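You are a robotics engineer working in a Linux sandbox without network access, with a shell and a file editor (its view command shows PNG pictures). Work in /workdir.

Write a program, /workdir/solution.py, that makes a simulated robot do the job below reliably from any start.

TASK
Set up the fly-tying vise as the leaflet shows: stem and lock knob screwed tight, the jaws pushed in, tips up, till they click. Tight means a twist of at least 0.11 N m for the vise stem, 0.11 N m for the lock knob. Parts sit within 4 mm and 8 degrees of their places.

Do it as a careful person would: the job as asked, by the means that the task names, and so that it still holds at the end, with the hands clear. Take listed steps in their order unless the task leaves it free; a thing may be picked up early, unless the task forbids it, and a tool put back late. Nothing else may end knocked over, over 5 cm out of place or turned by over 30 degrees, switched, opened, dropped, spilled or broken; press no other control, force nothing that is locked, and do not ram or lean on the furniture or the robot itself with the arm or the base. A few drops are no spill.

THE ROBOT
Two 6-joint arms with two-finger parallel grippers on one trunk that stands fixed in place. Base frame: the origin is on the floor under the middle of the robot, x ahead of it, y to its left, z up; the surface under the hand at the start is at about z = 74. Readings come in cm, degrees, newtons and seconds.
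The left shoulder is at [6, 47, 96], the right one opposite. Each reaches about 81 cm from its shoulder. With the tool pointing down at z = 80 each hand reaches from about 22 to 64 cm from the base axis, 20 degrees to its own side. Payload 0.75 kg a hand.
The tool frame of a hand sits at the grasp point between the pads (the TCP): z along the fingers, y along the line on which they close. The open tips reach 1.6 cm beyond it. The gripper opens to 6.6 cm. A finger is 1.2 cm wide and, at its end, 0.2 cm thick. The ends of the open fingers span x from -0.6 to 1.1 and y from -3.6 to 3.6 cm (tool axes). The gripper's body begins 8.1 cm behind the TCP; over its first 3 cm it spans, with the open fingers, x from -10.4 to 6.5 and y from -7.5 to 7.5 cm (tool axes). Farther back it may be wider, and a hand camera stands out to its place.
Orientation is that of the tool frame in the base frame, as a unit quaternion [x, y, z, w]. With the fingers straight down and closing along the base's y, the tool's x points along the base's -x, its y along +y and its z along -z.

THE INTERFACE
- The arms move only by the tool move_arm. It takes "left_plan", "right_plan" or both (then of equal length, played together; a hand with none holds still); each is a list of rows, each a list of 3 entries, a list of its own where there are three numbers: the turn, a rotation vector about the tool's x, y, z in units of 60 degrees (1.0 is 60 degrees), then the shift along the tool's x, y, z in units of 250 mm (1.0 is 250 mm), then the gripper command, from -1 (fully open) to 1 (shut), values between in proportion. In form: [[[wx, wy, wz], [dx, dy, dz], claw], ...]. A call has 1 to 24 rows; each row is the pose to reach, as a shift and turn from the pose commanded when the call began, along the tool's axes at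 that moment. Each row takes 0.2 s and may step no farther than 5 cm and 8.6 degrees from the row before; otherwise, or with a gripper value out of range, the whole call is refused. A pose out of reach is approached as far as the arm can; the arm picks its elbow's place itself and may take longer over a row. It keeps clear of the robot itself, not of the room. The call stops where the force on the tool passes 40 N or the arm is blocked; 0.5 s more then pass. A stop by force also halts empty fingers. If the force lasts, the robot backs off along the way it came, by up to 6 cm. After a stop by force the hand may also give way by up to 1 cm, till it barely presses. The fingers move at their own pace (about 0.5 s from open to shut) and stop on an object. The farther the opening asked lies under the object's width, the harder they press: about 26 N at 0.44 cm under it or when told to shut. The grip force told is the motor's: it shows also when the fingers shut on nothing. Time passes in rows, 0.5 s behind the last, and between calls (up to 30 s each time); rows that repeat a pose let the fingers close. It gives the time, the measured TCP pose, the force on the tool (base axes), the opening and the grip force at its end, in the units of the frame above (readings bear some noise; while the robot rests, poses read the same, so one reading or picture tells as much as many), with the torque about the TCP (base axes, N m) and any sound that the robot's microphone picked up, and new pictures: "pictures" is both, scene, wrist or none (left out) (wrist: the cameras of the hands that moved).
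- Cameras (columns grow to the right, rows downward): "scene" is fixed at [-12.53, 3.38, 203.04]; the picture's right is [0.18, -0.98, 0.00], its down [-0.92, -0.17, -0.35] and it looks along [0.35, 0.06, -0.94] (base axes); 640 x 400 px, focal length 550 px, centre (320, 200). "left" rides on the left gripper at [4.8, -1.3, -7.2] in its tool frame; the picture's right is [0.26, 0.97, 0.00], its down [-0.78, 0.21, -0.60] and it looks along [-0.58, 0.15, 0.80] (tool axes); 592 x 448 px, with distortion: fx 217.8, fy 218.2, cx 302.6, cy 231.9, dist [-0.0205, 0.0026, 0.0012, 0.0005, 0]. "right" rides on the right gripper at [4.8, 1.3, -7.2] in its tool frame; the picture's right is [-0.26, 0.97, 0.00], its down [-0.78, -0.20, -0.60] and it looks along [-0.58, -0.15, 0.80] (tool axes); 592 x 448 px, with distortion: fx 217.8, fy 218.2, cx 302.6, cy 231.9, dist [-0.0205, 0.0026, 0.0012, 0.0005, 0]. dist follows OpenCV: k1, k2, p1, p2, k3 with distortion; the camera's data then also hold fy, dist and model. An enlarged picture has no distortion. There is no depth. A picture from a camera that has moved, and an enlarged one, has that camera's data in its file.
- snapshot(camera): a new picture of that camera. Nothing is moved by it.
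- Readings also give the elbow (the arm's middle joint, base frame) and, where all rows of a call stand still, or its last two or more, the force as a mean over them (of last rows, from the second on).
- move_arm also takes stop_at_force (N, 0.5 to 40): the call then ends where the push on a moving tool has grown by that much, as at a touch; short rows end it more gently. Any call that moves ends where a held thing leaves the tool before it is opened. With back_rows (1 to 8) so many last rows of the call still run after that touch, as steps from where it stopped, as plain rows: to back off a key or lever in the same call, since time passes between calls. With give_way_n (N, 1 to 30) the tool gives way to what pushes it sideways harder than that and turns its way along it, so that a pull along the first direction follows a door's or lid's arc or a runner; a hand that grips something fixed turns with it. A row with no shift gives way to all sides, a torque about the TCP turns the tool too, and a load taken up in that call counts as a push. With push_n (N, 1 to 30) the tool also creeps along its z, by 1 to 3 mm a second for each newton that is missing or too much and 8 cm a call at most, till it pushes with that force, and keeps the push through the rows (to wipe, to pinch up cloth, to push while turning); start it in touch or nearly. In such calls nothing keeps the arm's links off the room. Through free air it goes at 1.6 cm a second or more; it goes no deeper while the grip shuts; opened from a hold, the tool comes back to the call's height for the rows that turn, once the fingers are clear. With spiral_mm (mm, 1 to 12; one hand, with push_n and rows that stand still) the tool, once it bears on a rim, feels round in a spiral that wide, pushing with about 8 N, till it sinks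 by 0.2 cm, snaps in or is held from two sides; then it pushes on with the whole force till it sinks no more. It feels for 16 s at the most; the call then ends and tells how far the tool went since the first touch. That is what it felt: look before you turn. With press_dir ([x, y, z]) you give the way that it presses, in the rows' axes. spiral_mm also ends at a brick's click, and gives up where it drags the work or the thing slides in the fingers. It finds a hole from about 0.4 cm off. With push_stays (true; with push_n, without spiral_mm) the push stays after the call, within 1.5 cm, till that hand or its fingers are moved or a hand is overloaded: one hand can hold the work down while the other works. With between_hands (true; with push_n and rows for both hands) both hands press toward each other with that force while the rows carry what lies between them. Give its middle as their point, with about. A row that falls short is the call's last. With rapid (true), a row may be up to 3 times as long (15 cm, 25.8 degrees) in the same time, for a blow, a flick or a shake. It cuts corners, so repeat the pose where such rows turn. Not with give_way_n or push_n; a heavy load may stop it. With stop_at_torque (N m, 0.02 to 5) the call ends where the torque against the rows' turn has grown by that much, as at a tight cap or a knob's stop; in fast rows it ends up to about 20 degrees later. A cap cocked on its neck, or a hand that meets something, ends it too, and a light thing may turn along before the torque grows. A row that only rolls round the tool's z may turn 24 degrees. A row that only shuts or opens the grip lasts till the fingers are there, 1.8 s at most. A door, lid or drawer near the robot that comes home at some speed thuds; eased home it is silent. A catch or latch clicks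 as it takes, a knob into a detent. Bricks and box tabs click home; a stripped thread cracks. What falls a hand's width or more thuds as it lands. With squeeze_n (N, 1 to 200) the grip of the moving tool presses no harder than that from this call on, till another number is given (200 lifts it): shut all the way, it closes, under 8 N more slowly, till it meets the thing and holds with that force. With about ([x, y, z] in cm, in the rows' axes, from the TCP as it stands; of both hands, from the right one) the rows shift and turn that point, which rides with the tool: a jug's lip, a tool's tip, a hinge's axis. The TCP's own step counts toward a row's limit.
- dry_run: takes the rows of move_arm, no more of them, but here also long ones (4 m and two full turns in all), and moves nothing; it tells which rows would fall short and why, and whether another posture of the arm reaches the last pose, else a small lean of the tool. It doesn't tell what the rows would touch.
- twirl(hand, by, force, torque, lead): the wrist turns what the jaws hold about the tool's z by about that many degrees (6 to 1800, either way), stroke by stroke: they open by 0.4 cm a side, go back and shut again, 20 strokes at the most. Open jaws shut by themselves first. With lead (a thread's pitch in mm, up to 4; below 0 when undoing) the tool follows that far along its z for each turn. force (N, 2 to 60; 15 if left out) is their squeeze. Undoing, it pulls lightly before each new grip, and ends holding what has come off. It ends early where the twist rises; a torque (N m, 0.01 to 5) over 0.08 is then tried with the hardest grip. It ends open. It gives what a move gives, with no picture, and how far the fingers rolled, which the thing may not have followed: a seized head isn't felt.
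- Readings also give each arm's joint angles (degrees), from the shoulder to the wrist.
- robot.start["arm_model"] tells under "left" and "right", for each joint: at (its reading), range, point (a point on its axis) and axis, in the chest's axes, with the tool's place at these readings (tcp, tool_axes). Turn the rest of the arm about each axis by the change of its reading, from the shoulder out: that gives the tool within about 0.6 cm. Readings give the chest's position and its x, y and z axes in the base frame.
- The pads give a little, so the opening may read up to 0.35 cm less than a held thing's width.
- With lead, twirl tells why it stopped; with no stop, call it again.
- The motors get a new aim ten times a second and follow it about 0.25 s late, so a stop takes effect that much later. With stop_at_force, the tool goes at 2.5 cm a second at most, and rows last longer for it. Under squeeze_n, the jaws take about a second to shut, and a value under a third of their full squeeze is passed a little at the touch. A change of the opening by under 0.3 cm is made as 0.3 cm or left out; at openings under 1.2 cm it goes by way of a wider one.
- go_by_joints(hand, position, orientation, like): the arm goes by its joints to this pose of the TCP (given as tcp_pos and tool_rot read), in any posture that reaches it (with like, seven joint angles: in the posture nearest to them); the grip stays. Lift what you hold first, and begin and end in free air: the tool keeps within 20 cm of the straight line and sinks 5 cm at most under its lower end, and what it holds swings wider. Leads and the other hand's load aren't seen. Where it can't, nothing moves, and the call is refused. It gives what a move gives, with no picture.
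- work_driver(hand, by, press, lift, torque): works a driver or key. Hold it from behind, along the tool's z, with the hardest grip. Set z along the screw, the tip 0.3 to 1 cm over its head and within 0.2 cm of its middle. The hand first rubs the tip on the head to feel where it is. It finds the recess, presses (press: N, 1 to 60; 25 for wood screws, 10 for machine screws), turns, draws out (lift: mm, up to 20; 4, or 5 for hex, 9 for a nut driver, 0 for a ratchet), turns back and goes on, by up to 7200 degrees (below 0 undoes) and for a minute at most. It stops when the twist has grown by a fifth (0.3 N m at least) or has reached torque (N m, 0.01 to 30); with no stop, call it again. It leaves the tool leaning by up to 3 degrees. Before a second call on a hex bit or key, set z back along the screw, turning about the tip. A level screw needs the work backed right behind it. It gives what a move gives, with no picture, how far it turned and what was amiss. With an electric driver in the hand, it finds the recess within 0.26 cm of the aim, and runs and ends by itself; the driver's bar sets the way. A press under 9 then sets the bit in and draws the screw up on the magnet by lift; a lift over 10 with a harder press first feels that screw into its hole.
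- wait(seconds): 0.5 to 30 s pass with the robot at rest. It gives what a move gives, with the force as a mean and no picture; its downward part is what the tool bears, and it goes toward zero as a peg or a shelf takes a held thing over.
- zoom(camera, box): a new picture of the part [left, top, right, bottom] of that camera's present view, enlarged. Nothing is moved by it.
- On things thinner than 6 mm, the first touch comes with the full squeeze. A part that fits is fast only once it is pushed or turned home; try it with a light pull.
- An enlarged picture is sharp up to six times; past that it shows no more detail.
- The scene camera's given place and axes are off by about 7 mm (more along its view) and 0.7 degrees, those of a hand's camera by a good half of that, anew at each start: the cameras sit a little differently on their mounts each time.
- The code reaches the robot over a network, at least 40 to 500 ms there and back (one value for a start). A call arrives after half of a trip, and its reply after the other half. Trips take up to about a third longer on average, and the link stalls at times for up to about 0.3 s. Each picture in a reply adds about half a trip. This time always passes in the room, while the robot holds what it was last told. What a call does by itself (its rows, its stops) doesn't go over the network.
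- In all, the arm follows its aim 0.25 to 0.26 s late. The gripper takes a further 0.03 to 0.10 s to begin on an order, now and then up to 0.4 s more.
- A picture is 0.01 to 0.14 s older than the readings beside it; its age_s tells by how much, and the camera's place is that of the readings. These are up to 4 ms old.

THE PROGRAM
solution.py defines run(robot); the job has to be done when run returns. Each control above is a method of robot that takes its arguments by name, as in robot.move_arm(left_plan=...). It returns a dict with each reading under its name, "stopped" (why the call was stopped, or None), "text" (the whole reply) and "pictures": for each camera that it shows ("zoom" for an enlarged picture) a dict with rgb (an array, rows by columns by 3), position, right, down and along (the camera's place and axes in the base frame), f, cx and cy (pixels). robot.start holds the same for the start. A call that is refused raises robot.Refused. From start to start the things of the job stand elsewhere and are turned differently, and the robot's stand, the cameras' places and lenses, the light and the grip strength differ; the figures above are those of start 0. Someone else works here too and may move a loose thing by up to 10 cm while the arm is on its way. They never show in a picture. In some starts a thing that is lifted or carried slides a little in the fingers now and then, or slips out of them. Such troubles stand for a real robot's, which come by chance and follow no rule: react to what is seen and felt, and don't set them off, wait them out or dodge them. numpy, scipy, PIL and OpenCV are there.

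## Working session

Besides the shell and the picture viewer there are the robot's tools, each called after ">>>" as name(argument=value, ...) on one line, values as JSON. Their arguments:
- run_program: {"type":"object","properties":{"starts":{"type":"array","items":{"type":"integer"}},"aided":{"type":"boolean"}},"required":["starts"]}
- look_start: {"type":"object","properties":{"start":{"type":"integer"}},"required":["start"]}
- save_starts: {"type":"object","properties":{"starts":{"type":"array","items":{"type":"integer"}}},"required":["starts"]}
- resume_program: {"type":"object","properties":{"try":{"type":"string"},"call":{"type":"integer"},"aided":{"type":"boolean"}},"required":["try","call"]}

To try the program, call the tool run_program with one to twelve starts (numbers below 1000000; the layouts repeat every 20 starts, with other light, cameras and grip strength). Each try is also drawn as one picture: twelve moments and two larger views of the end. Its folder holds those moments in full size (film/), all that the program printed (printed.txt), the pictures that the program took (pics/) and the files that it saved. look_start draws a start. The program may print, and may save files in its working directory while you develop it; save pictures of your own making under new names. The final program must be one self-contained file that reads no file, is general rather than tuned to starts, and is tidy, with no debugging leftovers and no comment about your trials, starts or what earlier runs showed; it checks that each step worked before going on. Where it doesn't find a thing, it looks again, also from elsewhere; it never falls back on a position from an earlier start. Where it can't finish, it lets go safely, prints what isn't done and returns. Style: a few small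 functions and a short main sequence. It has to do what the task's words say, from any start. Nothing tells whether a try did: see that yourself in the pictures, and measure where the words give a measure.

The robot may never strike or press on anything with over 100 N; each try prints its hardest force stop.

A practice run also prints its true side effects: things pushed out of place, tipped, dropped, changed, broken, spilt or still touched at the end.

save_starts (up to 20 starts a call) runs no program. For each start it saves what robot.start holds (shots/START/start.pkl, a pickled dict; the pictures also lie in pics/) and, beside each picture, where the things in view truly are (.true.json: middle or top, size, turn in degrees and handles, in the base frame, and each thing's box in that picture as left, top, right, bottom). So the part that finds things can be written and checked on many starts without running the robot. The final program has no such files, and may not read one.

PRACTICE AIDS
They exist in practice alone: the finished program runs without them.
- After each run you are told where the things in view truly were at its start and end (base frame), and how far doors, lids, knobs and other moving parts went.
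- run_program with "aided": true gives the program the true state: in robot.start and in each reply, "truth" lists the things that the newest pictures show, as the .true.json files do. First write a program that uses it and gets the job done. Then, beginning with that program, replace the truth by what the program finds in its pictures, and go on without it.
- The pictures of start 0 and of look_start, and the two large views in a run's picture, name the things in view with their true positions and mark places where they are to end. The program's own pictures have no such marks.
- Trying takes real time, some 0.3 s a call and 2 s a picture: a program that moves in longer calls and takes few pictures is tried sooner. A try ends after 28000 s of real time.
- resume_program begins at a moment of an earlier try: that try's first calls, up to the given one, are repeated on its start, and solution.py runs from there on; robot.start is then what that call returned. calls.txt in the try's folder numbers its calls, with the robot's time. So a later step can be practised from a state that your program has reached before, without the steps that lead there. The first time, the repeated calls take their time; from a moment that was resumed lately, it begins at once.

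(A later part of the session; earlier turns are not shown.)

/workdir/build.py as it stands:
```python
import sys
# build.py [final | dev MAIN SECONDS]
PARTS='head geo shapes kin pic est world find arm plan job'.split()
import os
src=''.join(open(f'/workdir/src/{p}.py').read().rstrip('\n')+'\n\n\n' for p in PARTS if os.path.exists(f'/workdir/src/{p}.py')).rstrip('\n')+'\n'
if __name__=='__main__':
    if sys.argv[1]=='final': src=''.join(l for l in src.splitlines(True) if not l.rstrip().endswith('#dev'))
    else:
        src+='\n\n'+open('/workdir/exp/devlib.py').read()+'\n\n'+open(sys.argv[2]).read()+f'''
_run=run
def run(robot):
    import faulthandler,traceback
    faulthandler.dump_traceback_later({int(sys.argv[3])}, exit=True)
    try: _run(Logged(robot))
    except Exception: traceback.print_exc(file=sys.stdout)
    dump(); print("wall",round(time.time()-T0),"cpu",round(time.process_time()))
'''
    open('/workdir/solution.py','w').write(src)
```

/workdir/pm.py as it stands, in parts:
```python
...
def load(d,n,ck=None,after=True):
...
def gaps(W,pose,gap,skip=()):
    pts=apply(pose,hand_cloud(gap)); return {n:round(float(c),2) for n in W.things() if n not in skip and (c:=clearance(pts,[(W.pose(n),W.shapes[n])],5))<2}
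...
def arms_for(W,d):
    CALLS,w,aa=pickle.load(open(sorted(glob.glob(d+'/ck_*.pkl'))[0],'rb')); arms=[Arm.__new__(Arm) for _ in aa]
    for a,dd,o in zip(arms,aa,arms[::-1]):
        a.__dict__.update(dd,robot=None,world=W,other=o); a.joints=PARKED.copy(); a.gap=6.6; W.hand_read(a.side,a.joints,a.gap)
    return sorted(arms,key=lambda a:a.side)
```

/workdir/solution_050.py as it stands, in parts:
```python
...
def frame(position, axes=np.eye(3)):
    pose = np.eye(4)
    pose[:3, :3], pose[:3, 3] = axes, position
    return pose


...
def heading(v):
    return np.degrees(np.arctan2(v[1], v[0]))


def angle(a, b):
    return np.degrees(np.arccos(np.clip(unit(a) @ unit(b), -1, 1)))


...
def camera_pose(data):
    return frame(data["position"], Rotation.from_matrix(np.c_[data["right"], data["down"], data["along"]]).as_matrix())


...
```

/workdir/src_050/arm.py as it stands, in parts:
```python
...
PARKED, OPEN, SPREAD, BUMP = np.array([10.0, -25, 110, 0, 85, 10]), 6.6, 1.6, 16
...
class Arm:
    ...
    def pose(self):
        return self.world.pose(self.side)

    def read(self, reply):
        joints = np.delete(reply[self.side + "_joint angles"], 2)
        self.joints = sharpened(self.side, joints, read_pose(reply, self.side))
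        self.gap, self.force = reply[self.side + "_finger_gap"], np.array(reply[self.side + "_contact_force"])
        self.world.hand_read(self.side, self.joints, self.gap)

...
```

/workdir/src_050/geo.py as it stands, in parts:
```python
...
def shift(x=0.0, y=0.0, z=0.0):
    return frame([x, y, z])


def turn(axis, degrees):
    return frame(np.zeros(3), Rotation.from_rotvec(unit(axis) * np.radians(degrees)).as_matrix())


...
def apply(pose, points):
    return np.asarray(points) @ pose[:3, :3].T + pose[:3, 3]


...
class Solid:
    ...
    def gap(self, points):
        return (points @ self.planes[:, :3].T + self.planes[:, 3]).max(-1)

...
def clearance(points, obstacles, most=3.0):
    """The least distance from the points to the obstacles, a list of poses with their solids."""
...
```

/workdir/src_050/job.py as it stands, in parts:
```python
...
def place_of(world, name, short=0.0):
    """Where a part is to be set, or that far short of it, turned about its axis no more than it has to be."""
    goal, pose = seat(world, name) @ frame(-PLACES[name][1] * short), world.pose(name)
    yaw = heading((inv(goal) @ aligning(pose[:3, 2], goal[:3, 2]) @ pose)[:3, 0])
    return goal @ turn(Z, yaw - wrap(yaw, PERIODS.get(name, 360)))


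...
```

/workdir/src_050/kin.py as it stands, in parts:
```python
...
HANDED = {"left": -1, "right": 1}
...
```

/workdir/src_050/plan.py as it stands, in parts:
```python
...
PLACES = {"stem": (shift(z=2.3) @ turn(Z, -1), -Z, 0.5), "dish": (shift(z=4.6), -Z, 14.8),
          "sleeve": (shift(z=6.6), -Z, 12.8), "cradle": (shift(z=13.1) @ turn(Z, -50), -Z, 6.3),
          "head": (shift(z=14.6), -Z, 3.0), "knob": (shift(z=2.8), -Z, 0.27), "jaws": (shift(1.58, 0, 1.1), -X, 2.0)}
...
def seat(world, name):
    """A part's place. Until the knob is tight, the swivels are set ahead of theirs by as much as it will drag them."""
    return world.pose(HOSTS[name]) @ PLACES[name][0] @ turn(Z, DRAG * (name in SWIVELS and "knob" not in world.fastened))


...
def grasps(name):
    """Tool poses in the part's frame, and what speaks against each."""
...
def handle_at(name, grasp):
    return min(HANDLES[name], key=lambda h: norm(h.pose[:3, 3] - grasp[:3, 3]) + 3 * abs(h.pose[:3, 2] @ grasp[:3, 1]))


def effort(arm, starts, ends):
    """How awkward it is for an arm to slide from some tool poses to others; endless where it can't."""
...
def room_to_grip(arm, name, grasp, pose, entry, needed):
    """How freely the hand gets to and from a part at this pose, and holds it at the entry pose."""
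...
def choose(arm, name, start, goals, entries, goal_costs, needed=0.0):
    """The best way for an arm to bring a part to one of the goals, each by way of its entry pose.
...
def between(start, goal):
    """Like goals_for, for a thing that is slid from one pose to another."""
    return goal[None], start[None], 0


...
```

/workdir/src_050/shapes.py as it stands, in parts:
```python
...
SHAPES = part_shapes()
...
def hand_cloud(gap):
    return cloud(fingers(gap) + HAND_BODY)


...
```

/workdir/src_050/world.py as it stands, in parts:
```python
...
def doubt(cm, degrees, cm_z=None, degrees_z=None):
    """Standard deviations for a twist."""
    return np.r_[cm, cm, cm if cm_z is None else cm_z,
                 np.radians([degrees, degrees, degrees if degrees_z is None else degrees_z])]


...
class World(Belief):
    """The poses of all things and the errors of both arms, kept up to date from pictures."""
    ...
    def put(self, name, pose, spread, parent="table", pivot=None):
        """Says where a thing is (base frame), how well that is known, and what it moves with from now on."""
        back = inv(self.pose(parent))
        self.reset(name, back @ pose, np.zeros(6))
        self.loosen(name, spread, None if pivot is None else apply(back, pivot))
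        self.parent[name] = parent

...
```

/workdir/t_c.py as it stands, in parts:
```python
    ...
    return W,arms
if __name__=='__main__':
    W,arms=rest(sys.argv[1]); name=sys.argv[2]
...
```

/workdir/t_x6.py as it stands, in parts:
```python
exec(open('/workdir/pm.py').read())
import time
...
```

View /workdir/s1.jpg

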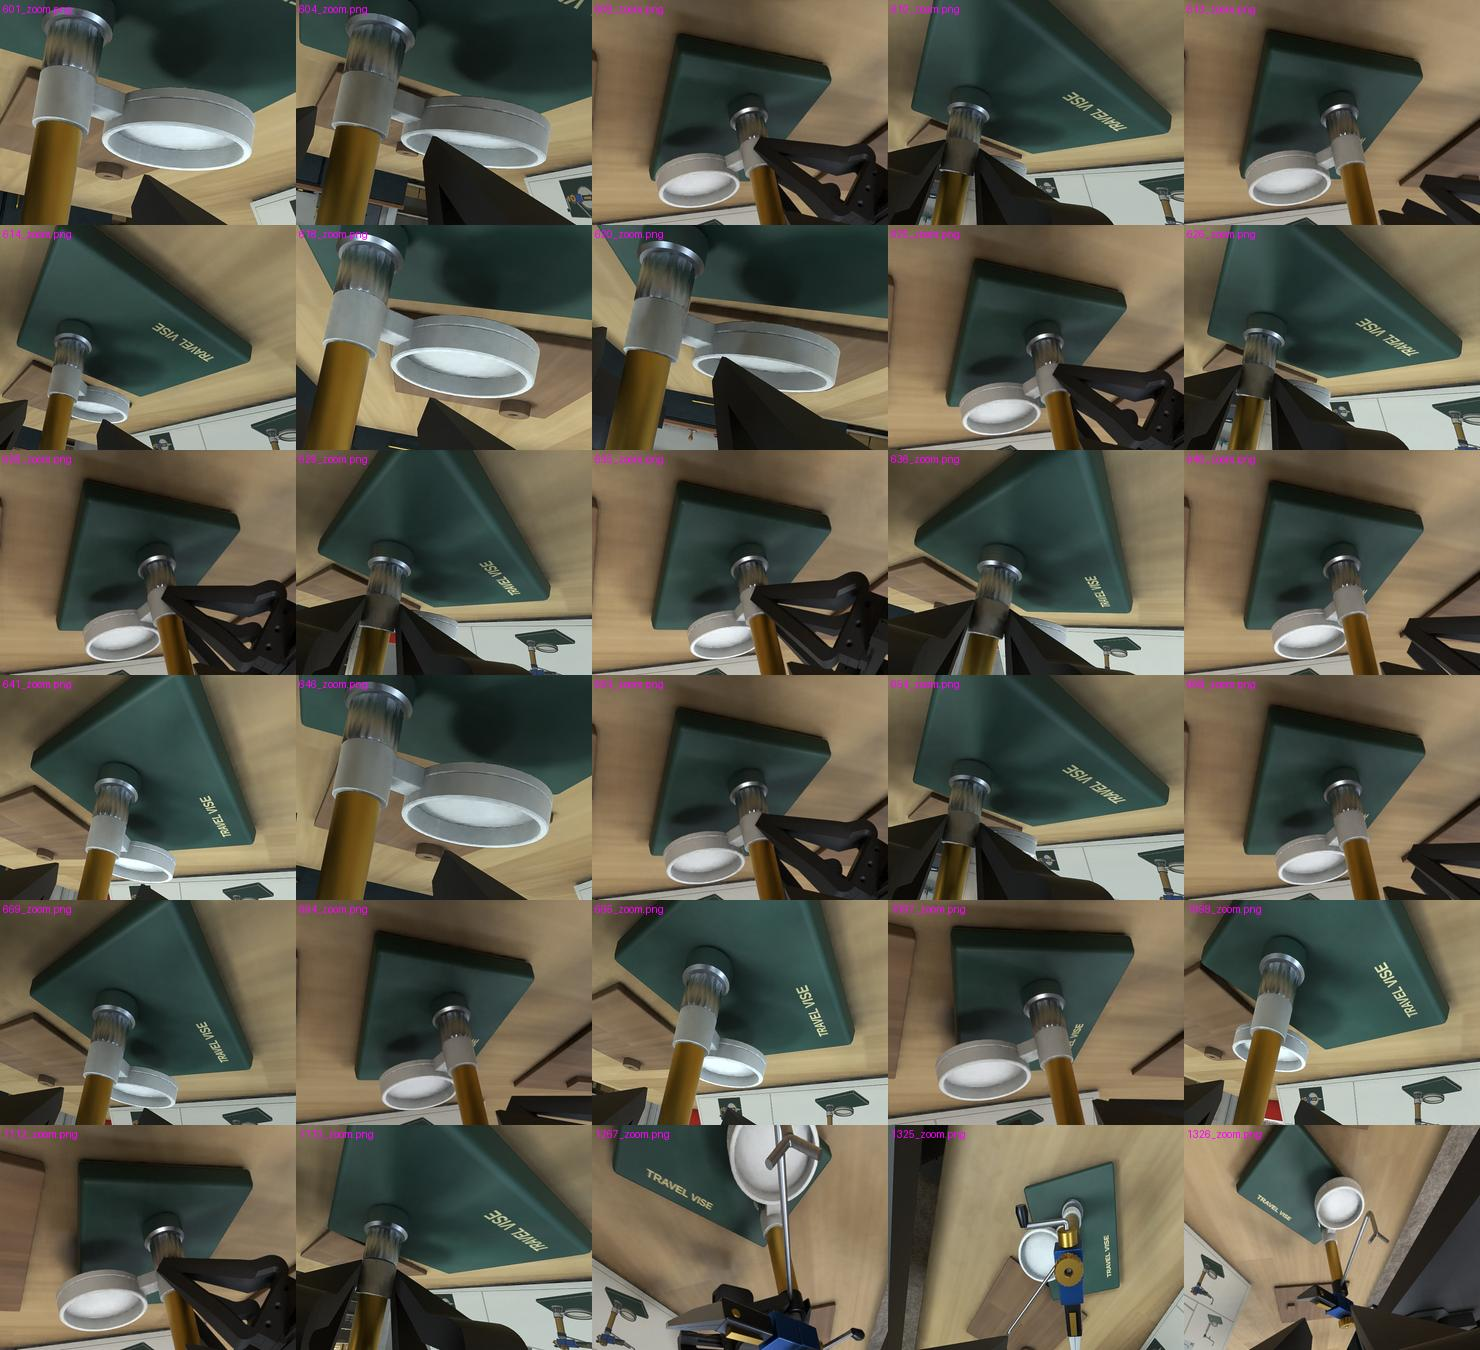

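```bash
cd /workdir && export OMP_NUM_THREADS=1 OPENBLAS_NUM_THREADS=1 && cat runs/050_start217/pics/575_zoom.json; echo; cat runs/050_start217/pics/000_left.json; echo; cat pm.py; cat src/shapes.py | head -50; cat exp/devlib.py
```

```text
{"position": [29.17, 28.83, 86.18], "right": [0.9093, 0.3379, -0.2429], "down": [0.2388, 0.0541, 0.9696], "along": [0.3407, -0.9396, -0.0315], "f": 766.8, "cx": 169.4, "cy": 481.5, "age_s": 0.031}
{"position": [26.34, 15.79, 112.61], "right": [-0.2555, 0.9665, 0.0201], "down": [0.7844, 0.1951, 0.5887], "along": [0.5651, 0.1663, -0.8081], "f": 217.8, "cx": 302.6, "cy": 231.9, "fy": 218.2, "dist": [-0.0205, 0.0026, 0.0012, 0.0005, 0], "model": "radial", "age_s": 0.049}
exec(open('/workdir/dev1.py').read())
def log(*a): print(*a)
def truth(*a): return ''
def err(a,b): return offset(a,b)*np.repeat([1,57.3],3)
def load(d,n,ck=None,after=True):
    ck=ck or sorted(glob.glob(d+'/ck_*.pkl'))[0]
    CALLS,w,aa=pickle.load(open(ck,'rb'))
    keep,w2,gaps,side,wood,pic=pickle.load(open(d+'/L%03d.pkl'%n,'rb'))
    W=World(); W.__dict__.update(w2 if after else keep,shapes=dict(SHAPES)); arms=[Arm.__new__(Arm) for _ in aa]
    for a,dd,o in zip(arms,aa,arms[::-1]):
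        a.__dict__.update(dd,robot=None,world=W,other=o); a.joints=W.joints[a.side]; a.gap=gaps[a.side]; W.hand_read(a.side,a.joints,a.gap)
    arms.sort(key=lambda a:a.side)
    return W,arms,Picture(side,pic,wood)
def gaps(W,pose,gap,skip=()):
    pts=apply(pose,hand_cloud(gap)); return {n:round(float(c),2) for n in W.things() if n not in skip and (c:=clearance(pts,[(W.pose(n),W.shapes[n])],5))<2}
def stock(path):
    w,on,wood,pics,gaps,true=pickle.load(open(path,'rb'))
    W=World(); W.__dict__.update(w,shapes=dict(SHAPES))
    for s in HANDED: W.shapes[s]=fingers(round(gaps.get(s,6.6),2))+HAND_BODY[:3]
    out=[]
    for side,eye,hands,d in pics:
        p=Picture(side,d,wood[side]); p.eye=eye; p.hands={k:(v[0],fingers(round(float(2*(v[2][0,1]-0.03)),2))+HAND_BODY[:3]) for k,v in hands.items()}; out.append(p)
    return W,out,on,true
def arms_for(W,d):
    CALLS,w,aa=pickle.load(open(sorted(glob.glob(d+'/ck_*.pkl'))[0],'rb')); arms=[Arm.__new__(Arm) for _ in aa]
    for a,dd,o in zip(arms,aa,arms[::-1]):
        a.__dict__.update(dd,robot=None,world=W,other=o); a.joints=PARKED.copy(); a.gap=6.6; W.hand_read(a.side,a.joints,a.gap)
    return sorted(arms,key=lambda a:a.side)
# ---------------------------------------------------------------- the things and the hands

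TABLE_HEIGHT, BOARD, PLATE = 74.0, 0.8, 1.65
UPRIGHT, UPSIDE_DOWN, LYING, ON_SIDE = np.eye(4), turn(X, 180), turn(Y, 90), [turn(X, 90), turn(X, -90)]


def tube(radius, bore, height, paint):
    return Solid(drum(radius, 0, height, 0.05), paint, False).mark(circle(bore, height), Z).mark(circle(bore, 0), -Z)


def part_shapes():
    """Parts that go on the stem have its axis as their z and point along x. The first solid is the one looked for."""
    level = shift(z=1.1) @ LYING
    return {
        "table": [Solid(block((18, 110), (-70, 90), (-5, 0))), Solid(block((-20, 19), (-70, 70), (0, 10)))],
        "pedestal": [Solid(block((-3.5, 11.5), (-5.5, 5.5), (0.04, PLATE), 0.32), "green", False),
                     Solid(drum(1.4, 1.45, 2.8, 0.15), "steel").mark(circle(0.53, 2.8), Z)],
        "stem board": [Solid(block((-9, 9), (-8, 8), (0, 0.73)), "brown"),
                       Solid(drum(1.37, 0.73, 2) + [5, 4, 0], "brown")],
        "jaws board": [Solid(block((-10.5, 10.5), (-9.5, 9.5), (0, 0.73)), "brown")],
        "leaflet": [Solid(mirrored([(0, 21, 0.6), (0.4, 21, 0), (14.9, 21, 26.5), (15.3, 21, 26.3)]), "white", False)],
        "stem": [Solid(drum(0.6, 2.8, 14.6), "steel"),
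                 Solid(drum(1.08, 1, 2.8, 0.08), "steel", False).mark(circle(1, 2.8), Z),
                 Solid(np.vstack([circle(0.27, 0), drum(0.38, 0.25, 1)]), "steel", False),
                 Solid(drum(0.28, 16.6, 17.6, 0.07), "steel", False),
                 Solid(np.vstack([square(0.4, 14.6), square(0.4, 16.5), square(0.3, 16.6)]), "steel")],
        "dish": [Solid(drum(3.2, 0, 1.36, x=5.4), "white").mark(circle(2.9, 1.36, 5.4), Z),
                 tube(1.1, 0.63, 2, "white"), Solid(block((1, 2.2), (-0.6, 0.6), (0, 0.9)), "white")],
        "sleeve": [tube(0.9, 0.72, 6.5, "brass")],
        "cradle": [tube(1.09, 0.72, 2, "black"), Solid(rod((1.1, 0, 1.1), (12.6, 0, 1.1), 0.17), "steel", False),
                   *[Solid(rod((13, 0, 3.7), end, 0.18), "steel", False)
                     for end in ((13, 0, 1.5), (13, 1, 4.65), (13, -1, 4.65))]],
        "head": [Solid(block((1.17, 3.58), (-1.08, 1.08), (0.02, 2.18)), "blue")
                 .mark(apply(level, square(0.43, 3.58)), X),
                 Solid(block((-1.17, 1.17), (-1.17, 1.17), (0, 2.2)), "blue")
                 .mark(square(0.44, 2.2), Z).mark(square(0.44, 0), -Z),
                 Solid(apply(level, drum(0.8, -2.4, -1, 0.08)), "brass", False),
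                 Solid(rod((-2.95, -0.2, 1.1), (-2.95, -3.4, 1.1), 0.22), "steel", False),
                 Solid(rod((-3.1, -3.4, 1.1), (-4.3, -3.4, 1.1), 0.42), "black", False)],
        "knob": [Solid(drum(1.18, 0.52, 1.5, 0.09), "brass", False).mark(circle(1.09, 1.5), Z).mark(circle(0.38, 1.5), Z),
                 Solid(drum(0.79, 0, 0.56, 0.04), "brass").mark(circle(0.38, 0), -Z)],
        "jaws": [Solid(block((2, 5.82), (-0.76, 0.76), (-0.77, 0.77), 0.08), "black", False),
                 Solid(apply(LYING, np.vstack([square(0.29, 0), square(0.4, 0.14), square(0.4, 2)])), "steel"),
                 Solid(mirrored([(2.75, 0.3, 0.77), (5.3, 0.3, 0.77), (2.75, 0.3, 1.15), (5.3, 0.3, 1.3)]), "brass"),
                 Solid(mirrored([(5.82, 0.6, -0.6), (5.82, 0.6, 0.72), (7.3, 0.45, 0.3), (9.2, 0.13, 1.73),
                                 (9.2, 0.13, 2.02)]), "steel", False)]}


SHAPES = part_shapes()
CORNERS = {name: np.vstack([solid.points for solid in solids]) for name, solids in SHAPES.items()}
import pickle, time, sys, os
np.set_printoptions(precision=2, suppress=True, linewidth=200)
T0=time.time(); CALLS=[0]; LAST={}
def log(*a): 
    with open('log.txt','a') as f: print('[%d %.0fs]'%(CALLS[0],LAST.get('time_s',0)),*a,file=f)
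class Logged:
    def __init__(self,robot): self._r=robot; self.start=robot.start; self.Refused=robot.Refused; LAST.update(robot.start)
    def __getattr__(self,name):
        def call(**k):
            CALLS[0]+=1
            r=getattr(self._r,name)(**k); LAST.update(r); TRUE.update(truth(*NAMES.values()))
            if name not in('zoom',):
                known=('time_s','left_','right_','chest')
                extra=[l for l in r['text'].split('\n') if not l.startswith(known) and 'joints allow' not in l and 'stops so far' not in l and not l.startswith('truth')]
                if r.get('stopped'): log('   stop at',{h:r[h+'_joint angles'] for h in HANDED},{h:r[h+'_contact_force'] for h in HANDED})
                if r.get('stopped') or extra: log('   !',name,r.get('stopped'),extra)
            return r
        return call
NAMES={'vise pedestal':'pedestal','vise stem board':'stem board','vise jaws board':'jaws board','leaflet':'leaflet','clippings dish':'dish','spacer sleeve':'sleeve','bobbin cradle':'cradle','rotary head':'head','vise stem':'stem','lock knob':'knob','vise jaws':'jaws'}
def truth(*names):
    T=LAST.get('truth') or []
    if isinstance(T,dict): T=T.get('things',[])
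    return {NAMES.get(t['name']):(t['centre'],t.get('yaw'),t.get('tilt')) for t in T if NAMES.get(t['name']) in names}
def draw(W,pic,k=1.5):
    im=cv2.resize(pic.rgb,None,fx=k,fy=k,interpolation=cv2.INTER_CUBIC)
    for n in W.things():
        if any(s.paint for s in W.shapes[n]):
            for u in W.outline(pic,n).pixels: cv2.circle(im,tuple(int(x) for x in np.round((u+0.5)*k-0.5)),1,(255,0,0),-1)
    return im
_look,_picture,_fit=Arm.look,Arm.picture,World.fit; FITS={}; PIC=[None]
def picture(self,points):
    PIC[0]=_picture(self,points); return PIC[0]
def fit(self,picture,name,worst=0.45):
    r=_fit(self,picture,name,worst)
    if r is not None: FITS[name]=FITS.get(name,'')+' %.2f'%r
    return r
def state(W): return dict(W.__dict__,shapes=None)
def look(self,*spots,**k):
    if not spots: return _look(self,**k)
    name,*spots=spots
    FITS.clear(); W=self.world; before=inv(self.pose)@W.pose(name); keep=copy.deepcopy(state(W)); r=_look(self,name,*spots,**k); p=PIC[0]
    log('look',self.side,name,' |'.join(k+v for k,v in FITS.items()),'moved',offset(before,inv(self.pose)@W.pose(name))*np.repeat([1,57.3],3))
    cv2.imwrite('L%03d_%s_%s.jpg'%(CALLS[0],self.side[0],name),draw(W,p)[...,::-1])
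    pickle.dump((keep,state(W),{a.side:a.gap for a in (self,self.other)},self.side,self.wood,dict(rgb=p.rgb,f=p.f,cx=p.centre[0]+.5,cy=p.centre[1]+.5)),open('L%03d.pkl'%CALLS[0],'wb'))
    return r
Arm.look,Arm.picture,World.fit=look,picture,fit
def checkpoint(arms,tag):
    log('CHECKPOINT',tag)
    pickle.dump((CALLS[0],state(arms[0].world),[{k:v for k,v in a.__dict__.items() if k not in('robot','world','other','latest')} for a in arms]),open('ck_%s.pkl'%tag,'wb'))
def restore(robot,path):
    CALLS[0],w,aa=pickle.load(open(path,'rb')); W=World(); W.__dict__.update(w,shapes=dict(SHAPES)); arms=[Arm.__new__(Arm) for _ in aa]
    for a,d,o in zip(arms,aa,arms[::-1]): a.__dict__.update(d,robot=robot,world=W,other=o); W.hand_read(a.side,a.joints,a.gap)
    return arms
def setup(robot):
    W=World(); arms=[Arm(robot,W,s) for s in HANDED]; arms[0].other,arms[1].other=arms[::-1]
    return arms
def err(a,b): return offset(a,b)*np.repeat([1,57.3],3)
def rel(W,n,p='pedestal'): return err(np.eye(4),inv(W.pose(p))@W.pose(n))

TRUE={}
def true_rel(*names):
    """truth of parts in the true pedestal frame (centre, yaw, tilt)"""
    if 'pedestal' not in TRUE: return ''
    c,yaw,_=TRUE['pedestal']; P=frame([c[0],c[1],74])@turn(Z,yaw+PYAW)@shift(-4); out=' TRUE ped (%.1f %.1f %.1f; %s)'%(*c,yaw)
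    for n in names:
        if n in TRUE and n!='pedestal': out+=' %s %s yaw %s tilt %s'%(n,apply(inv(P),TRUE[n][0]),None if TRUE[n][1] is None else round(wrap(TRUE[n][1]-yaw-PYAW)),TRUE[n][2])
    return out
PYAW=180
REC=[]; _play=Arm.play
def play(self,commands,*a,**k):
    r=_play(self,commands,*a,**k)
    if not r['stopped']: REC.append((self.side,self.aim.copy(),self.joints.copy(),r[self.side+'_contact_force'],r[self.side+'_wrist_torque']))
    return r
Arm.play=play
def dump(): pickle.dump(REC,open('rec.pkl','wb'))
_take_stock=take_stock
def take_stock(world,pictures,on_vise=None):
    pickle.dump((state(world),on_vise,WOOD,[(p.side,p.eye,{k:(v[0],len(v[1]),v[1][0].points) for k,v in p.hands.items()},dict(rgb=p.rgb,f=p.f,cx=p.centre[0]+.5,cy=p.centre[1]+.5)) for p in pictures],GAPS,dict(TRUE)),open('S%03d.pkl'%CALLS[0],'wb'))
    return _take_stock(world,pictures,on_vise)
WOOD={}; GAPS={}; _pic2=Arm.picture
def picture2(self,points):
    r=_pic2(self,points); WOOD[self.side]=self.wood; GAPS[self.side]=self.gap; return r
Arm.picture=picture2
```

```bash
cd /workdir && cat src/world.py
```

```text
# ---------------------------------------------------------------- what the robot believes

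def doubt(cm, degrees, cm_z=None, degrees_z=None):
    """Standard deviations for a twist."""
    return np.r_[cm, cm, cm if cm_z is None else cm_z,
                 np.radians([degrees, degrees, degrees if degrees_z is None else degrees_z])]


# How a thing may move unnoticed, by what it is in touch with.
STRAYS = {"table": doubt(0.35, 0, 0, 4), "pedestal": doubt(0.03, 0.4, 0.4, 6), "place": doubt(0.02, 0.3, 0.02, 4),
          "hand": np.array([0.2, 0.05, 0.2, 0.02, 0.1, 0.02])}


class Belief:
    """A Kalman filter over named poses and parameter vectors."""

    def __init__(self):
        self.value, self.span, self.cov = {}, {}, np.zeros((0, 0))

    def reset(self, name, value, spread):
        """Gives an entry a new value with these standard deviations, unrelated to all other entries."""
        if name not in self.span:
            self.span[name] = slice(len(self.cov), len(self.cov) + len(spread))
            self.cov = np.pad(self.cov, (0, len(spread)))
        self.value[name] = value
        self.cov[self.span[name]] = self.cov[:, self.span[name]] = 0
        self.loosen(name, spread)

    def loosen(self, name, spread, pivot=None, own_axes=False):
        """Adds doubt to an entry; a pose may have turned about a pivot in its parent's frame."""
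        root = np.kron(np.eye(2), self.value[name][:3, :3]) * spread if own_axes else np.diag(spread)
        if pivot is not None:
            root[:3, 3:] = np.cross(root[3:, 3:], self.value[name][:3, 3] - pivot).T
        self.cov[self.span[name], self.span[name]] += root @ root.T

    def moved(self, step):
        return {name: nudge(v, step[self.span[name]]) if v.ndim == 2 else v + step[self.span[name]]
                for name, v in self.value.items()}

    def slope(self, pose_of, names):
        """How the twist of a pose worked out from the named entries changes with all entries."""
        now, slope = pose_of(self.value), np.zeros((6, len(self.cov)))
        for name in names:
            v, span = self.value[name], self.span[name]
            for k, step in enumerate(np.eye(span.stop - span.start) * 1e-4):
                changed = {**self.value, name: nudge(v, step) if v.ndim == 2 else v + step}
                slope[:, span.start + k] = offset(now, pose_of(changed)) / 1e-4
        return slope

    def root(self):
        powers, ways = np.linalg.eigh(self.cov)
        return ways * np.sqrt(np.maximum(powers, 0))

    def fork(self):
        twin = copy.copy(self)
        twin.__dict__ = {key: copy.copy(item) for key, item in self.__dict__.items()}
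        return twin


class World(Belief):
    """The poses of all things and the errors of both arms, kept up to date from pictures."""

    def __init__(self):
        super().__init__()
        self.parent, self.joints, self.shapes = {"table": None}, {}, dict(SHAPES)
        self.placed, self.fastened, self.turned = set(), set(), {"stem": 0, "knob": 0}
        self.reset("table", shift(z=TABLE_HEIGHT), doubt(0, 0, 0.2))

    def add_hand(self, side, mount):
        self.reset(side, np.zeros(6), np.zeros(6))
        self.reset(side + " errors", np.zeros(12), [1.5, 2.0, 2.0, 3.5, 2.5, 3.0, 0, 0.5, 0.7, 2.0, 2.0, 0])
        self.reset(side + " camera", mount, doubt(0.3, 0.45))
        self.parent[side + " camera"] = side

    def hand_read(self, side, joints, gap):
        """Takes a new reading; what the error model misses is allowed to change with the distance moved."""
        keep = np.exp(-np.abs(joints - self.joints.get(side, np.inf)).max() / 25)
        self.value[side] = self.value[side] * keep
        self.cov[self.span[side]] *= keep
        self.cov[:, self.span[side]] *= keep
        self.loosen(side, doubt(0.2, 0.4) * np.sqrt(1 - keep ** 2))
        self.joints[side], self.shapes[side] = joints, fingers(round(gap, 2)) + HAND_BODY[:3]

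    def hear(self, text):
        """The catch of the jaws snaps as it takes, and pops if it lets go again."""
        sounds = text.partition("heard:")[2].partition("\n")[0]
        if sounds.rfind("snap") > sounds.rfind("pop"):
            self.fastened.add("jaws")
        elif "pop" in sounds:
            self.fastened.discard("jaws")

    def joint_errors(self, side, joints, value=None):
        errors = (value or self.value)[side + " errors"]
        return errors[:6] + errors[6:] * leverage(side, joints)

    def pose(self, name, value=None):
        value = value or self.value
        if name in self.joints:
            joints = self.joints[name]
            return nudge(hand_pose(name, joints + self.joint_errors(name, joints, value)), value[name])
        return self.pose(self.parent[name], value) @ value[name] if self.parent[name] else value[name]

    def chain(self, name):
        """The entries that a pose depends on."""
        if name in self.joints:
            return {name, name + " errors"}
        return {name} | (self.chain(self.parent[name]) if self.parent[name] else set())

    def put(self, name, pose, spread, parent="table", pivot=None):
        """Says where a thing is (base frame), how well that is known, and what it moves with from now on."""
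        back = inv(self.pose(parent))
        self.reset(name, back @ pose, np.zeros(6))
        self.loosen(name, spread, None if pivot is None else apply(back, pivot))
        self.parent[name] = parent

    def attach(self, name, parent, source=None):
        """Lets a thing, or a new copy of the source's pose, move with another from now on."""
        if source:
            self.reset(name, np.eye(4), np.zeros(6))
        shared = np.eye(len(self.cov))
        self.value[name], shared[self.span[name]] = self.relative(source or name, parent)
        self.parent[name], self.cov = parent, shared @ self.cov @ shared.T

    def things(self):
        return [name for name in self.shapes if self.knows(name)]

    def knows(self, name):
        return name in (None, *self.joints) or name in self.parent and self.knows(self.parent[name])

    def riders(self, name):
        """The things that move with this one."""
        return [other for other in self.things() if other != name and name in self.chain(other)]

    def obstacles(self, ignored):
        forearms = {side + " forearm": (forearm(side, joints + self.joint_errors(side, joints)), FOREARM_BODY)
                    for side, joints in self.joints.items() if side not in ignored}
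        return {name: (self.pose(name), self.shapes[name]) for name in self.things() if name not in ignored} | forearms

    def height_at(self, spots):
        """The height of what a thing would rest on at a spot, or at each of some."""
        tops = [top * (SHAPES[name][0].gap(apply(inv(self.pose(name)), spots) * [1, 1, 0] + 0.4 * Z) < 0)
                for name, top in (("stem board", BOARD), ("jaws board", BOARD), ("pedestal", PLATE))
                if name in self.parent]
        return self.pose("table")[2, 3] + functools.reduce(np.maximum, tops, np.zeros(np.shape(spots)[:-1]))

    def scene(self, picture, value=None):
        """All things as that camera sees them."""
        eye, lying = inv(self.pose(picture.eye, value)), self.knows("stem") and abs(self.pose("stem")[2, 2]) < 0.4
        shapes = self.shapes | {"stem": WHITE_STEM} if lying else self.shapes
        return {name: (eye @ self.pose(name, value), shapes[name]) for name in self.things()} | picture.hands

    def keep(self, picture, name):
        """Lets a picture be used after the hands have moved on."""
        picture.hands = {side: seen for side, seen in self.scene(picture).items() if side in self.joints}
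        self.attach(name, "table", picture.eye)
        picture.eye = name

    def outline(self, picture, name, value=None):
        scene = self.scene(picture, value)
        return Outline(picture, *scene[name], scene.values(), 250)

    def relative(self, name, parent):
        """The pose of one thing in another's frame, and how it changes with all entries."""
        def pose_of(value):
            return inv(self.pose(parent, value)) @ self.pose(name, value)
        return pose_of(self.value), self.slope(pose_of, self.chain(name) | self.chain(parent))

    def tie(self, picture, name):
        """A thing put where a picture shows it shares that camera's errors along the table."""
        slopes = (self.outline(picture, name).slopes() @ self.relative(name, picture.eye)[1]).reshape(-1, len(self.cov))
        own, shared = self.span[name].start + np.array([0, 1, 5]), np.eye(len(self.cov))
        shared[own] = 2 * shared[own] - np.linalg.lstsq(slopes[:, own], slopes, rcond=None)[0]
        self.cov = shared @ self.cov @ shared.T

    def fit(self, picture, name, worst=0.45):
        """Fits a thing to a picture just taken, and learns from it if it fits. Gives the misfit, None if out of view."""
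        outline, root = self.outline(picture, name), self.root()
        if len(outline.points) < 15:
            return None
        slope = self.relative(name, picture.eye)[1] @ root
        steps = search(outline.thinned(120), slope, np.random.default_rng(0))
        for reach in (7, 4, 3):
            outline = self.outline(picture, name, self.moved(root @ steps))
            if len(outline.points) < 15:
                return None
            step, left = refine(outline, slope, steps, reach)
            steps = steps + step
        misfit = outline.misfit(outline.pixels + outline.slopes() @ slope @ step, 1.5) + 0.004 * steps @ steps
        if misfit < worst:
            self.value, self.cov = self.moved(root @ steps), root @ left @ root.T
        return misfit

    def track(self, picture, name, fitted=()):
        """Like fit, but also tries whether the thing has slipped or been pushed. Tells whether it fitted.

        If that has shifted the camera, the things fitted to the picture before are fitted again."""
        parent, trials = "place" if name in self.placed else self.parent[name], []
        for stray in 0, 1, 3:
            trial = self.fork()
            trial.loosen(name, stray * STRAYS.get(parent, STRAYS["hand"]), np.zeros(3) if parent in HANDED else None)
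            trial.loosen(picture.side, stray * doubt(0.25, 0.4) * (parent != picture.side))
            misfit = trial.fit(picture, name)
            if misfit is not None and misfit < 0.45:
                trials.append((misfit + 0.06 * stray, stray, trial))
                if misfit < 0.12 + 0.2 * stray:
                    break
        _, stray, best = min(trials, default=(0, 0, self))
        self.__dict__ = best.__dict__
        for other in fitted:
            if stray and self.parent[other] != picture.side:
                self.fit(picture, other)
        return bool(trials)
```

```bash
cd /workdir && export OMP_NUM_THREADS=1 OPENBLAS_NUM_THREADS=1 && cat > /tmp/h.py <<'EOF'
import sys,json; sys.path.insert(0,'/workdir')
from solution_050 import *
np.set_printoptions(precision=1,suppress=True,linewidth=200)
D='/workdir/runs/050_start217/pics/'
def cam(f): return camera_pose(json.load(open(D+f+'.json')))
mounts={'left':inv(frame([0,0,0]))@frame([4.8,-1.3,-7.2],Rotation.from_matrix(np.c_[[0.26,0.97,0],[-0.78,0.21,-0.6],[-0.58,0.15,0.8]]).as_matrix()),
'right':frame([4.8,1.3,-7.2],Rotation.from_matrix(np.c_[[-0.26,0.97,0],[-0.78,-0.2,-0.6],[-0.58,-0.15,0.8]]).as_matrix())}
for n in [575,577,583,586,589,592,597,601,604,610,614,618,620,626,629,633,636,641,646,648,654,657,660,663,669]:
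    c=cam('%d_zoom'%n); h=c@inv(mounts['left'])
    print(n,'tcp',h[:3,3],'az %.0f'%heading(h[:3,2]),'tilt %.0f'%angle(-h[:3,2],Z),'y',h[:3,1].round(2),'xup %.2f'%h[2,0])
EOF
python3 /tmp/h.py
```

```text
575 tcp [32.1 20.6 85.6] az -80 tilt 53 y [ 1.   0.2 -0. ] xup -0.79
577 tcp [32.6 18.  83.3] az -81 tilt 53 y [ 1.   0.2 -0. ] xup -0.80
583 tcp [32.9 15.7 81.5] az -75 tilt 54 y [ 1.   0.3 -0. ] xup -0.81
586 tcp [33.2 15.6 81.6] az -51 tilt 54 y [ 0.8  0.7 -0.1] xup -0.81
589 tcp [33.2 15.6 81.6] az -51 tilt 54 y [ 0.8  0.7 -0.1] xup -0.81
592 tcp [33.2 15.6 81.6] az -51 tilt 54 y [ 0.8  0.7 -0.1] xup -0.81
597 tcp [31.4 18.  87. ] az -51 tilt 58 y [ 0.8  0.7 -0.1] xup -0.85
601 tcp [32.1 21.3 85.5] az -84 tilt 53 y [ 1.   0.1 -0. ] xup -0.80
604 tcp [32.8 18.1 83.2] az -85 tilt 53 y [ 1.   0.1 -0.1] xup -0.80
610 tcp [32.9 15.7 81.3] az -75 tilt 53 y [ 1.   0.3 -0. ] xup -0.80
614 tcp [31.6 19.9 85.1] az -75 tilt 53 y [ 1.   0.3 -0. ] xup -0.80
618 tcp [34.8 21.5 85.5] az -112 tilt 53 y [ 0.9 -0.3 -0.1] xup -0.79
620 tcp [33.9 18.5 82.9] az -113 tilt 53 y [ 0.9 -0.3 -0.1] xup -0.79
626 tcp [32.9 15.9 81.3] az -75 tilt 53 y [ 1.   0.3 -0. ] xup -0.80
629 tcp [32.9 15.8 81.4] az -62 tilt 55 y [ 0.9  0.5 -0. ] xup -0.81
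633 tcp [33.  15.8 81.4] az -52 tilt 55 y [ 0.8  0.7 -0.1] xup -0.82
636 tcp [33.1 15.7 81.4] az -51 tilt 55 y [ 0.8  0.7 -0.1] xup -0.82
641 tcp [30.7 18.5 85.3] az -51 tilt 56 y [ 0.8  0.7 -0.1] xup -0.83
646 tcp [32.7 21.3 85.6] az -90 tilt 52 y [ 1.  0. -0.] xup -0.79
648 tcp [32.7 18.3 83.1] az -91 tilt 53 y [ 1.   0.  -0.1] xup -0.79
654 tcp [32.9 15.8 81.4] az -75 tilt 54 y [ 1.   0.3 -0. ] xup -0.80
657 tcp [33.  15.7 81.5] az -62 tilt 55 y [ 0.9  0.5 -0. ] xup -0.81
660 tcp [33.1 15.7 81.5] az -51 tilt 55 y [ 0.8  0.7 -0.1] xup -0.82
663 tcp [33.1 15.7 81.5] az -51 tilt 55 y [ 0.8  0.7 -0.1] xup -0.82
669 tcp [30.9 18.7 85.2] az -51 tilt 56 y [ 0.8  0.7 -0.1] xup -0.83
```

```bash
cd /workdir && export OMP_NUM_THREADS=1 OPENBLAS_NUM_THREADS=1 && cat dev1.py && ls runs/049_start160 | grep ck_ | tr '\n' ' ' && cat > t_dish.py <<'EOF'
exec(open('/workdir/pm.py').read())
import time
np.set_printoptions(precision=2,suppress=True,linewidth=200)
d='/workdir/runs/049_start160'
def scene(x,y,yaw,off,name='dish',full=True):
    CALLS,w,aa=pickle.load(open(sorted(glob.glob(d+'/ck_knob_*.pkl'))[-1],'rb'))
    W=World(); W.__dict__.update(w,shapes=dict(SHAPES)); arms=arms_for(W,d)
    for s in HANDED: W.value[s+' errors']=np.zeros(12)
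    W.put('pedestal',frame([x,y,74])@turn(Z,yaw),doubt(.1,0))
    W.put('leaflet',frame([66,12,74])@(lambda p:frame([0,0,0],p[:3,:3]))(W.pose('leaflet'))@shift(-7.5),doubt(.1,0))
    W.fastened|={'knob','jaws','stem'}
    for n in PLACES: W.put(n,seat(W,n),doubt(.1,0),'pedestal')
    W.put(name,seat(W,name)@turn(Z,off),doubt(.1,0),'pedestal')
    return W,arms
def show(W,arms,name):
    out=[]
    for a in arms:
        c,g,_=choose(a,name,W.pose(name),*between(W.pose(name),place_of(W,name)))
        if g is None: out.append('%s none'%a.side); continue
        h=W.pose(name)@g
        limbs=[s for s in SHAPES[name] if s.gap(handle_at(name,g).pose[:3,3])>0.95]
        cl=clearance(apply(g,hand_cloud(handle_at(name,g).width+SPREAD)),[(np.eye(4),limbs)],3)
        out.append('%s cost %.2f az(part) %.0f tilt %.0f at %s limb %.2f room %.2f'%(a.side,c,heading(g[:3,2]),angle(-g[:3,2],Z),g[:3,3],cl,room_to_grip(a,name,g,W.pose(name),W.pose(name),-1)))
    return ' | '.join(out)
if __name__=='__main__':
    for off in (-6,6,-25):
        t=time.time(); W,arms=scene(32.6,15.8,2,off); print(off,show(W,arms,'dish'),'%.1fs'%(time.time()-t))
EOF
timeout 200 python3 t_dish.py
```

```text
import build,json,glob,pickle,time,sys,os
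exec(build.src)
from PIL import Image
np.set_printoptions(precision=2, suppress=True, linewidth=190)
NAMES={'vise pedestal':'pedestal','vise stem board':'stem board','vise jaws board':'jaws board','leaflet':'leaflet','clippings dish':'dish','spacer sleeve':'sleeve','bobbin cradle':'cradle','rotary head':'head','vise stem':'stem','lock knob':'knob','vise jaws':'jaws'}
def truth0(s):
    T={}
    for c in ('scene','left','right'):
        for t in json.load(open(f'/workdir/shots/{s%20}/pics/000_{c}.true.json'))['things']: T[NAMES.get(t['name'])]=t
    return T
def init_pose(n,t):
    c=shift(*t['centre']); y=turn(Z,t['yaw'])
    if n=='pedestal': return c@y@turn(Z,180)@shift(-4,0,-1.4)
    if n=='dish': return c@y@turn(Z,180)@shift(-3.75,0,-1)
    if n=='sleeve': return c@y@turn(Y,t['tilt'])@shift(z=-3.25)
    if n=='cradle': return c@y@turn(Y,-t['tilt'])@turn(Z,180)@shift(-6,0,-2.4)
    if n=='head': return c@y@turn(Z,16)@shift(0.35,1.35,-1.1)
    if n=='stem': return c@y@shift(z=-8.8)
    if n=='knob': return c@y@turn(X,t['tilt'])@shift(z=-0.75)
    if n=='jaws': return c@y@turn(Z,9)@shift(-4.6,0,-0.6)
    if n=='leaflet': return c@y@turn(Z,90)@shift(-9.65,0,-13.3)
    return shift(*t['centre'][:2],74)@y
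def middle(name,pose):
    p=np.vstack([s.points for s in SHAPES[name]]); return apply(pose,(p.min(0)+p.max(0))/2)
def draw(W,pic,k=2):
    im=cv2.resize(pic.rgb,None,fx=k,fy=k,interpolation=cv2.INTER_CUBIC)
    for n in W.things():
        if any(s.paint for s in W.shapes[n]):
            for u in W.outline(pic,n).pixels: cv2.circle(im,tuple(int(x) for x in np.round((u+0.5)*k-0.5)),1,(255,0,0),-1)
    return im
def labels(W,pic,step=3):
    """paint of the nearest solid for a grid of pixels"""
    u=np.stack(np.meshgrid(np.arange(0,592,step),np.arange(0,448,step)),-1); sh=u.shape[:2]; R=pic.rays(u.reshape(-1,2)); best=np.full(len(R),1e9); lab=np.full(len(R),'',object)
    for n,(pose,solids) in W.scenery(pic.side).items():
        b=inv(pose); e=b[:3,3]; r=R@b[:3,:3].T
        for s in solids:
            sl=r@s.planes[:,:3].T+1e-12; m=-(s.planes[:,:3]@e+s.planes[:,3])/sl
            a=np.where(sl<0,m,0).max(1); z=np.where(sl>0,m,1e8).min(1); hit=(a<z)&(a<best)&(a>0); best[hit]=a[hit]; lab[hit]=f'{n if n not in HANDED else "hand"}:{s.paint}'
    return u,lab.reshape(sh)
ck_cradle_1.pkl ck_cradle_2.pkl ck_cradle_3.pkl ck_cradle_in.pkl ck_dish_1.pkl ck_dish_2.pkl ck_dish_3.pkl ck_dish_in.pkl ck_head_1.pkl ck_head_2.pkl ck_head_3.pkl ck_head_in.pkl ck_jaws_1.pkl ck_jaws_2.pkl ck_jaws_3.pkl ck_jaws_in.pkl ck_knob_1.pkl ck_knob_2.pkl ck_knob_3.pkl ck_knob_4.pkl ck_knob_in.pkl ck_sleeve_1.pkl ck_sleeve_2.pkl ck_sleeve_3.pkl ck_sleeve_in.pkl ck_steadied.pkl ck_stem_1.pkl ck_stem_2.pkl ck_stem_3.pkl ck_stem_4.pkl ck_stem_in.pkl -6 left cost 4.35 az(part) 45 tilt 50 at [-0.4  -0.4   1.73] limb 0.20 room 0.01 | right cost 3.74 az(part) 45 tilt 50 at [-0.53 -0.53  1.89] limb 0.34 room 0.17 1.0s
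6 left cost 4.41 az(part) 45 tilt 50 at [-0.4  -0.4   1.73] limb 0.20 room 0.02 | right cost 4.30 az(part) 45 tilt 50 at [-0.53 -0.53  1.89] limb 0.34 room 0.18 1.1s
-25 left cost 4.90 az(part) -75 tilt 50 at [-0.19  0.73  1.89] limb -0.06 room 0.02 | right none 1.0s
```

```bash
cd /workdir && export OMP_NUM_THREADS=1 OPENBLAS_NUM_THREADS=1 && cat > t_dish2.py <<'EOF'
exec(open('/workdir/t_dish.py').read().split("if __name__")[0])
W,arms=scene(32.6,15.8,2,-12); name='dish'
for a in arms:
    options,costs=grasps(name); s=W.pose(name); g=place_of(W,name)
    c=costs+1.2*effort(a,s@options@shift(z=-7),s@options)+effort(a,s@options,g@options)
    print(a.side,np.isfinite(c).sum())
    rows=[]
    for k in np.where(np.isfinite(c))[0]:
        o=options[k]; az=heading(o[:3,2])
        if abs(az)>95 or abs(norm(o[:3,3]-[0,0,1])-0.92)>0.1: continue
        r=min(room_to_grip(a,name,o,p,p,-1) for p in (s,g))
        own=clearance(apply(o,hand_cloud(3.8)),[(np.eye(4),SHAPES[name])],3)
        G={}
        for back in (0,3.5,7):
            for n,v in gaps(W,s@o@shift(z=-back),3.8,(a.side,'dish',a.other.side)).items(): G[n]=min(G.get(n,9),v)
        rows.append((round(az),round(angle(-o[:3,2],Z)*np.sign(-o[2,0])),round(c[k],2),round(r,2),round(own,2),{n:v for n,v in G.items() if v<0.7}))
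    for r in sorted(rows,key=lambda r:r[:2]):
        if r[3]>-0.35: print('  ',*r)
EOF
timeout 300 python3 t_dish2.py; grep -n "def strain" -A12 src/kin.py; grep -n "LOWEST" src/kin.py; sed -n 50,75p src/shapes.py
```

```text
left 1082
   -90 -58 0.84 -0.13 -0.23 {}
   -90 -50 0.87 -0.14 -0.24 {}
   -90 -42 0.97 -0.25 -0.23 {'stem': 0.55, 'head': 0.41}
   -90 50 0.77 -0.13 -0.23 {'head': 0.61, 'knob': 0.21}
   -90 58 1.05 -0.16 -0.26 {}
   -90 66 1.54 -0.25 -0.35 {}
   -75 -58 0.97 -0.14 -0.24 {}
   -75 -50 1.05 -0.14 -0.24 {}
   -75 -42 1.31 -0.25 -0.21 {'stem': 0.55, 'head': 0.41}
   -75 50 1.26 -0.03 -0.13 {'head': 0.59, 'knob': 0.21}
   -75 58 1.86 -0.04 -0.12 {}
   -60 -50 1.69 -0.02 -0.06 {}
   -60 -42 2.03 -0.25 -0.06 {'stem': 0.45, 'head': 0.41}
   -30 50 3.71 -0.16 0.67 {'table': 0.69, 'head': 0.51, 'knob': 0.21}
   45 50 0.73 -0.19 0.2 {'table': 0.69, 'head': 0.21, 'knob': 0.21}
   60 -42 0.98 -0.29 -0.06 {'table': 0.22, 'stem': 0.55, 'head': 0.41}
   60 50 0.98 -0.05 -0.04 {'head': 0.42, 'knob': 0.21}
   75 -58 2.53 -0.14 -0.24 {}
right 140
   45 50 1.96 -0.19 0.2 {'table': 0.69, 'head': 0.21, 'knob': 0.21}
   60 -42 2.91 -0.29 -0.06 {'table': 0.22, 'stem': 0.55, 'head': 0.41}
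   90 66 2.27 -0.25 -0.35 {}
   90 75 2.65 -0.26 -0.36 {}
71:def strain(joints):
72-    """How awkward postures are: it grows near the joints' limits and a straight wrist, and is endless beyond them."""
73-    room = np.minimum(joints - LOWEST, HIGHEST - joints)
74-    return np.where((room > 0).all(-1), np.exp(-np.abs(room) / 12).sum(-1), np.inf)
75-
76-
5:LOWEST, HIGHEST = np.array([-80, -95, 22, -172, 12, -172]), np.array([110, 66, 168, 172, 120, 172])
73:    room = np.minimum(joints - LOWEST, HIGHEST - joints)
CORNERS = {name: np.vstack([solid.points for solid in solids]) for name, solids in SHAPES.items()}
# Lying down, the stem mirrors the ceiling in the middle and its surroundings at the sides.
WHITE_STEM = [Solid(solid.points * [slim, slim, 1], "white", False)
              for solid, slim in zip(SHAPES["stem"], (0.78, 0.86, 0.9, 1, 1))]
SIZES = {name: norm(np.ptp(corners, axis=0)) for name, corners in CORNERS.items()}
HAND_BODY = [Solid(block((-2.7, 3.3), (-7.6, 7.6), (-11.5, -8))), Solid(block((-3, 3), (-3.5, 3.5), (-24, -11.5))),
             Solid(mirrored([(-10.6, 2.4, -9.8), (-10, 2.4, -14.6), (-6, 2.4, -8.7), (-2.7, 2.4, -11),
                             (-2.7, 2.4, -14)])),
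             Solid(mirrored([(3.3, 2.3, -7.4), (3.3, 2.3, -9), (5.6, 2.3, -9.2), (6.7, 2.3, -7.9), (5.6, 2.3, -6.9)]))]
FOREARM_BODY = [Solid(drum(3.5, -2, 32))]


@functools.lru_cache(200)
def fingers(gap):
    tip = [(x, y, 1.6) for x in (-0.2, 0.8) for y in (0.03, 0.2)]
    root = [(-2.25, 0.58, -4.5), (-2.25, 2.6, -4.5), (2.15, 0.58, -4.5), (2.15, 2.6, -4.5)]
    pieces = (np.array(tip + root), "black"), (block((-2.7, 3.1), (0.55, 3.3), (-8.2, -4), 0.5), None)
    return [Solid((points + [0, gap / 2, 0]) * [1, s, 1], paint, False) for points, paint in pieces for s in (1, -1)]


@functools.lru_cache(200)
def hand_cloud(gap):
    return cloud(fingers(gap) + HAND_BODY)


HAND_CORNERS = np.unique(np.vstack([solid.points for solid in fingers(3) + HAND_BODY]) * [1, 0, 1], axis=0)
```

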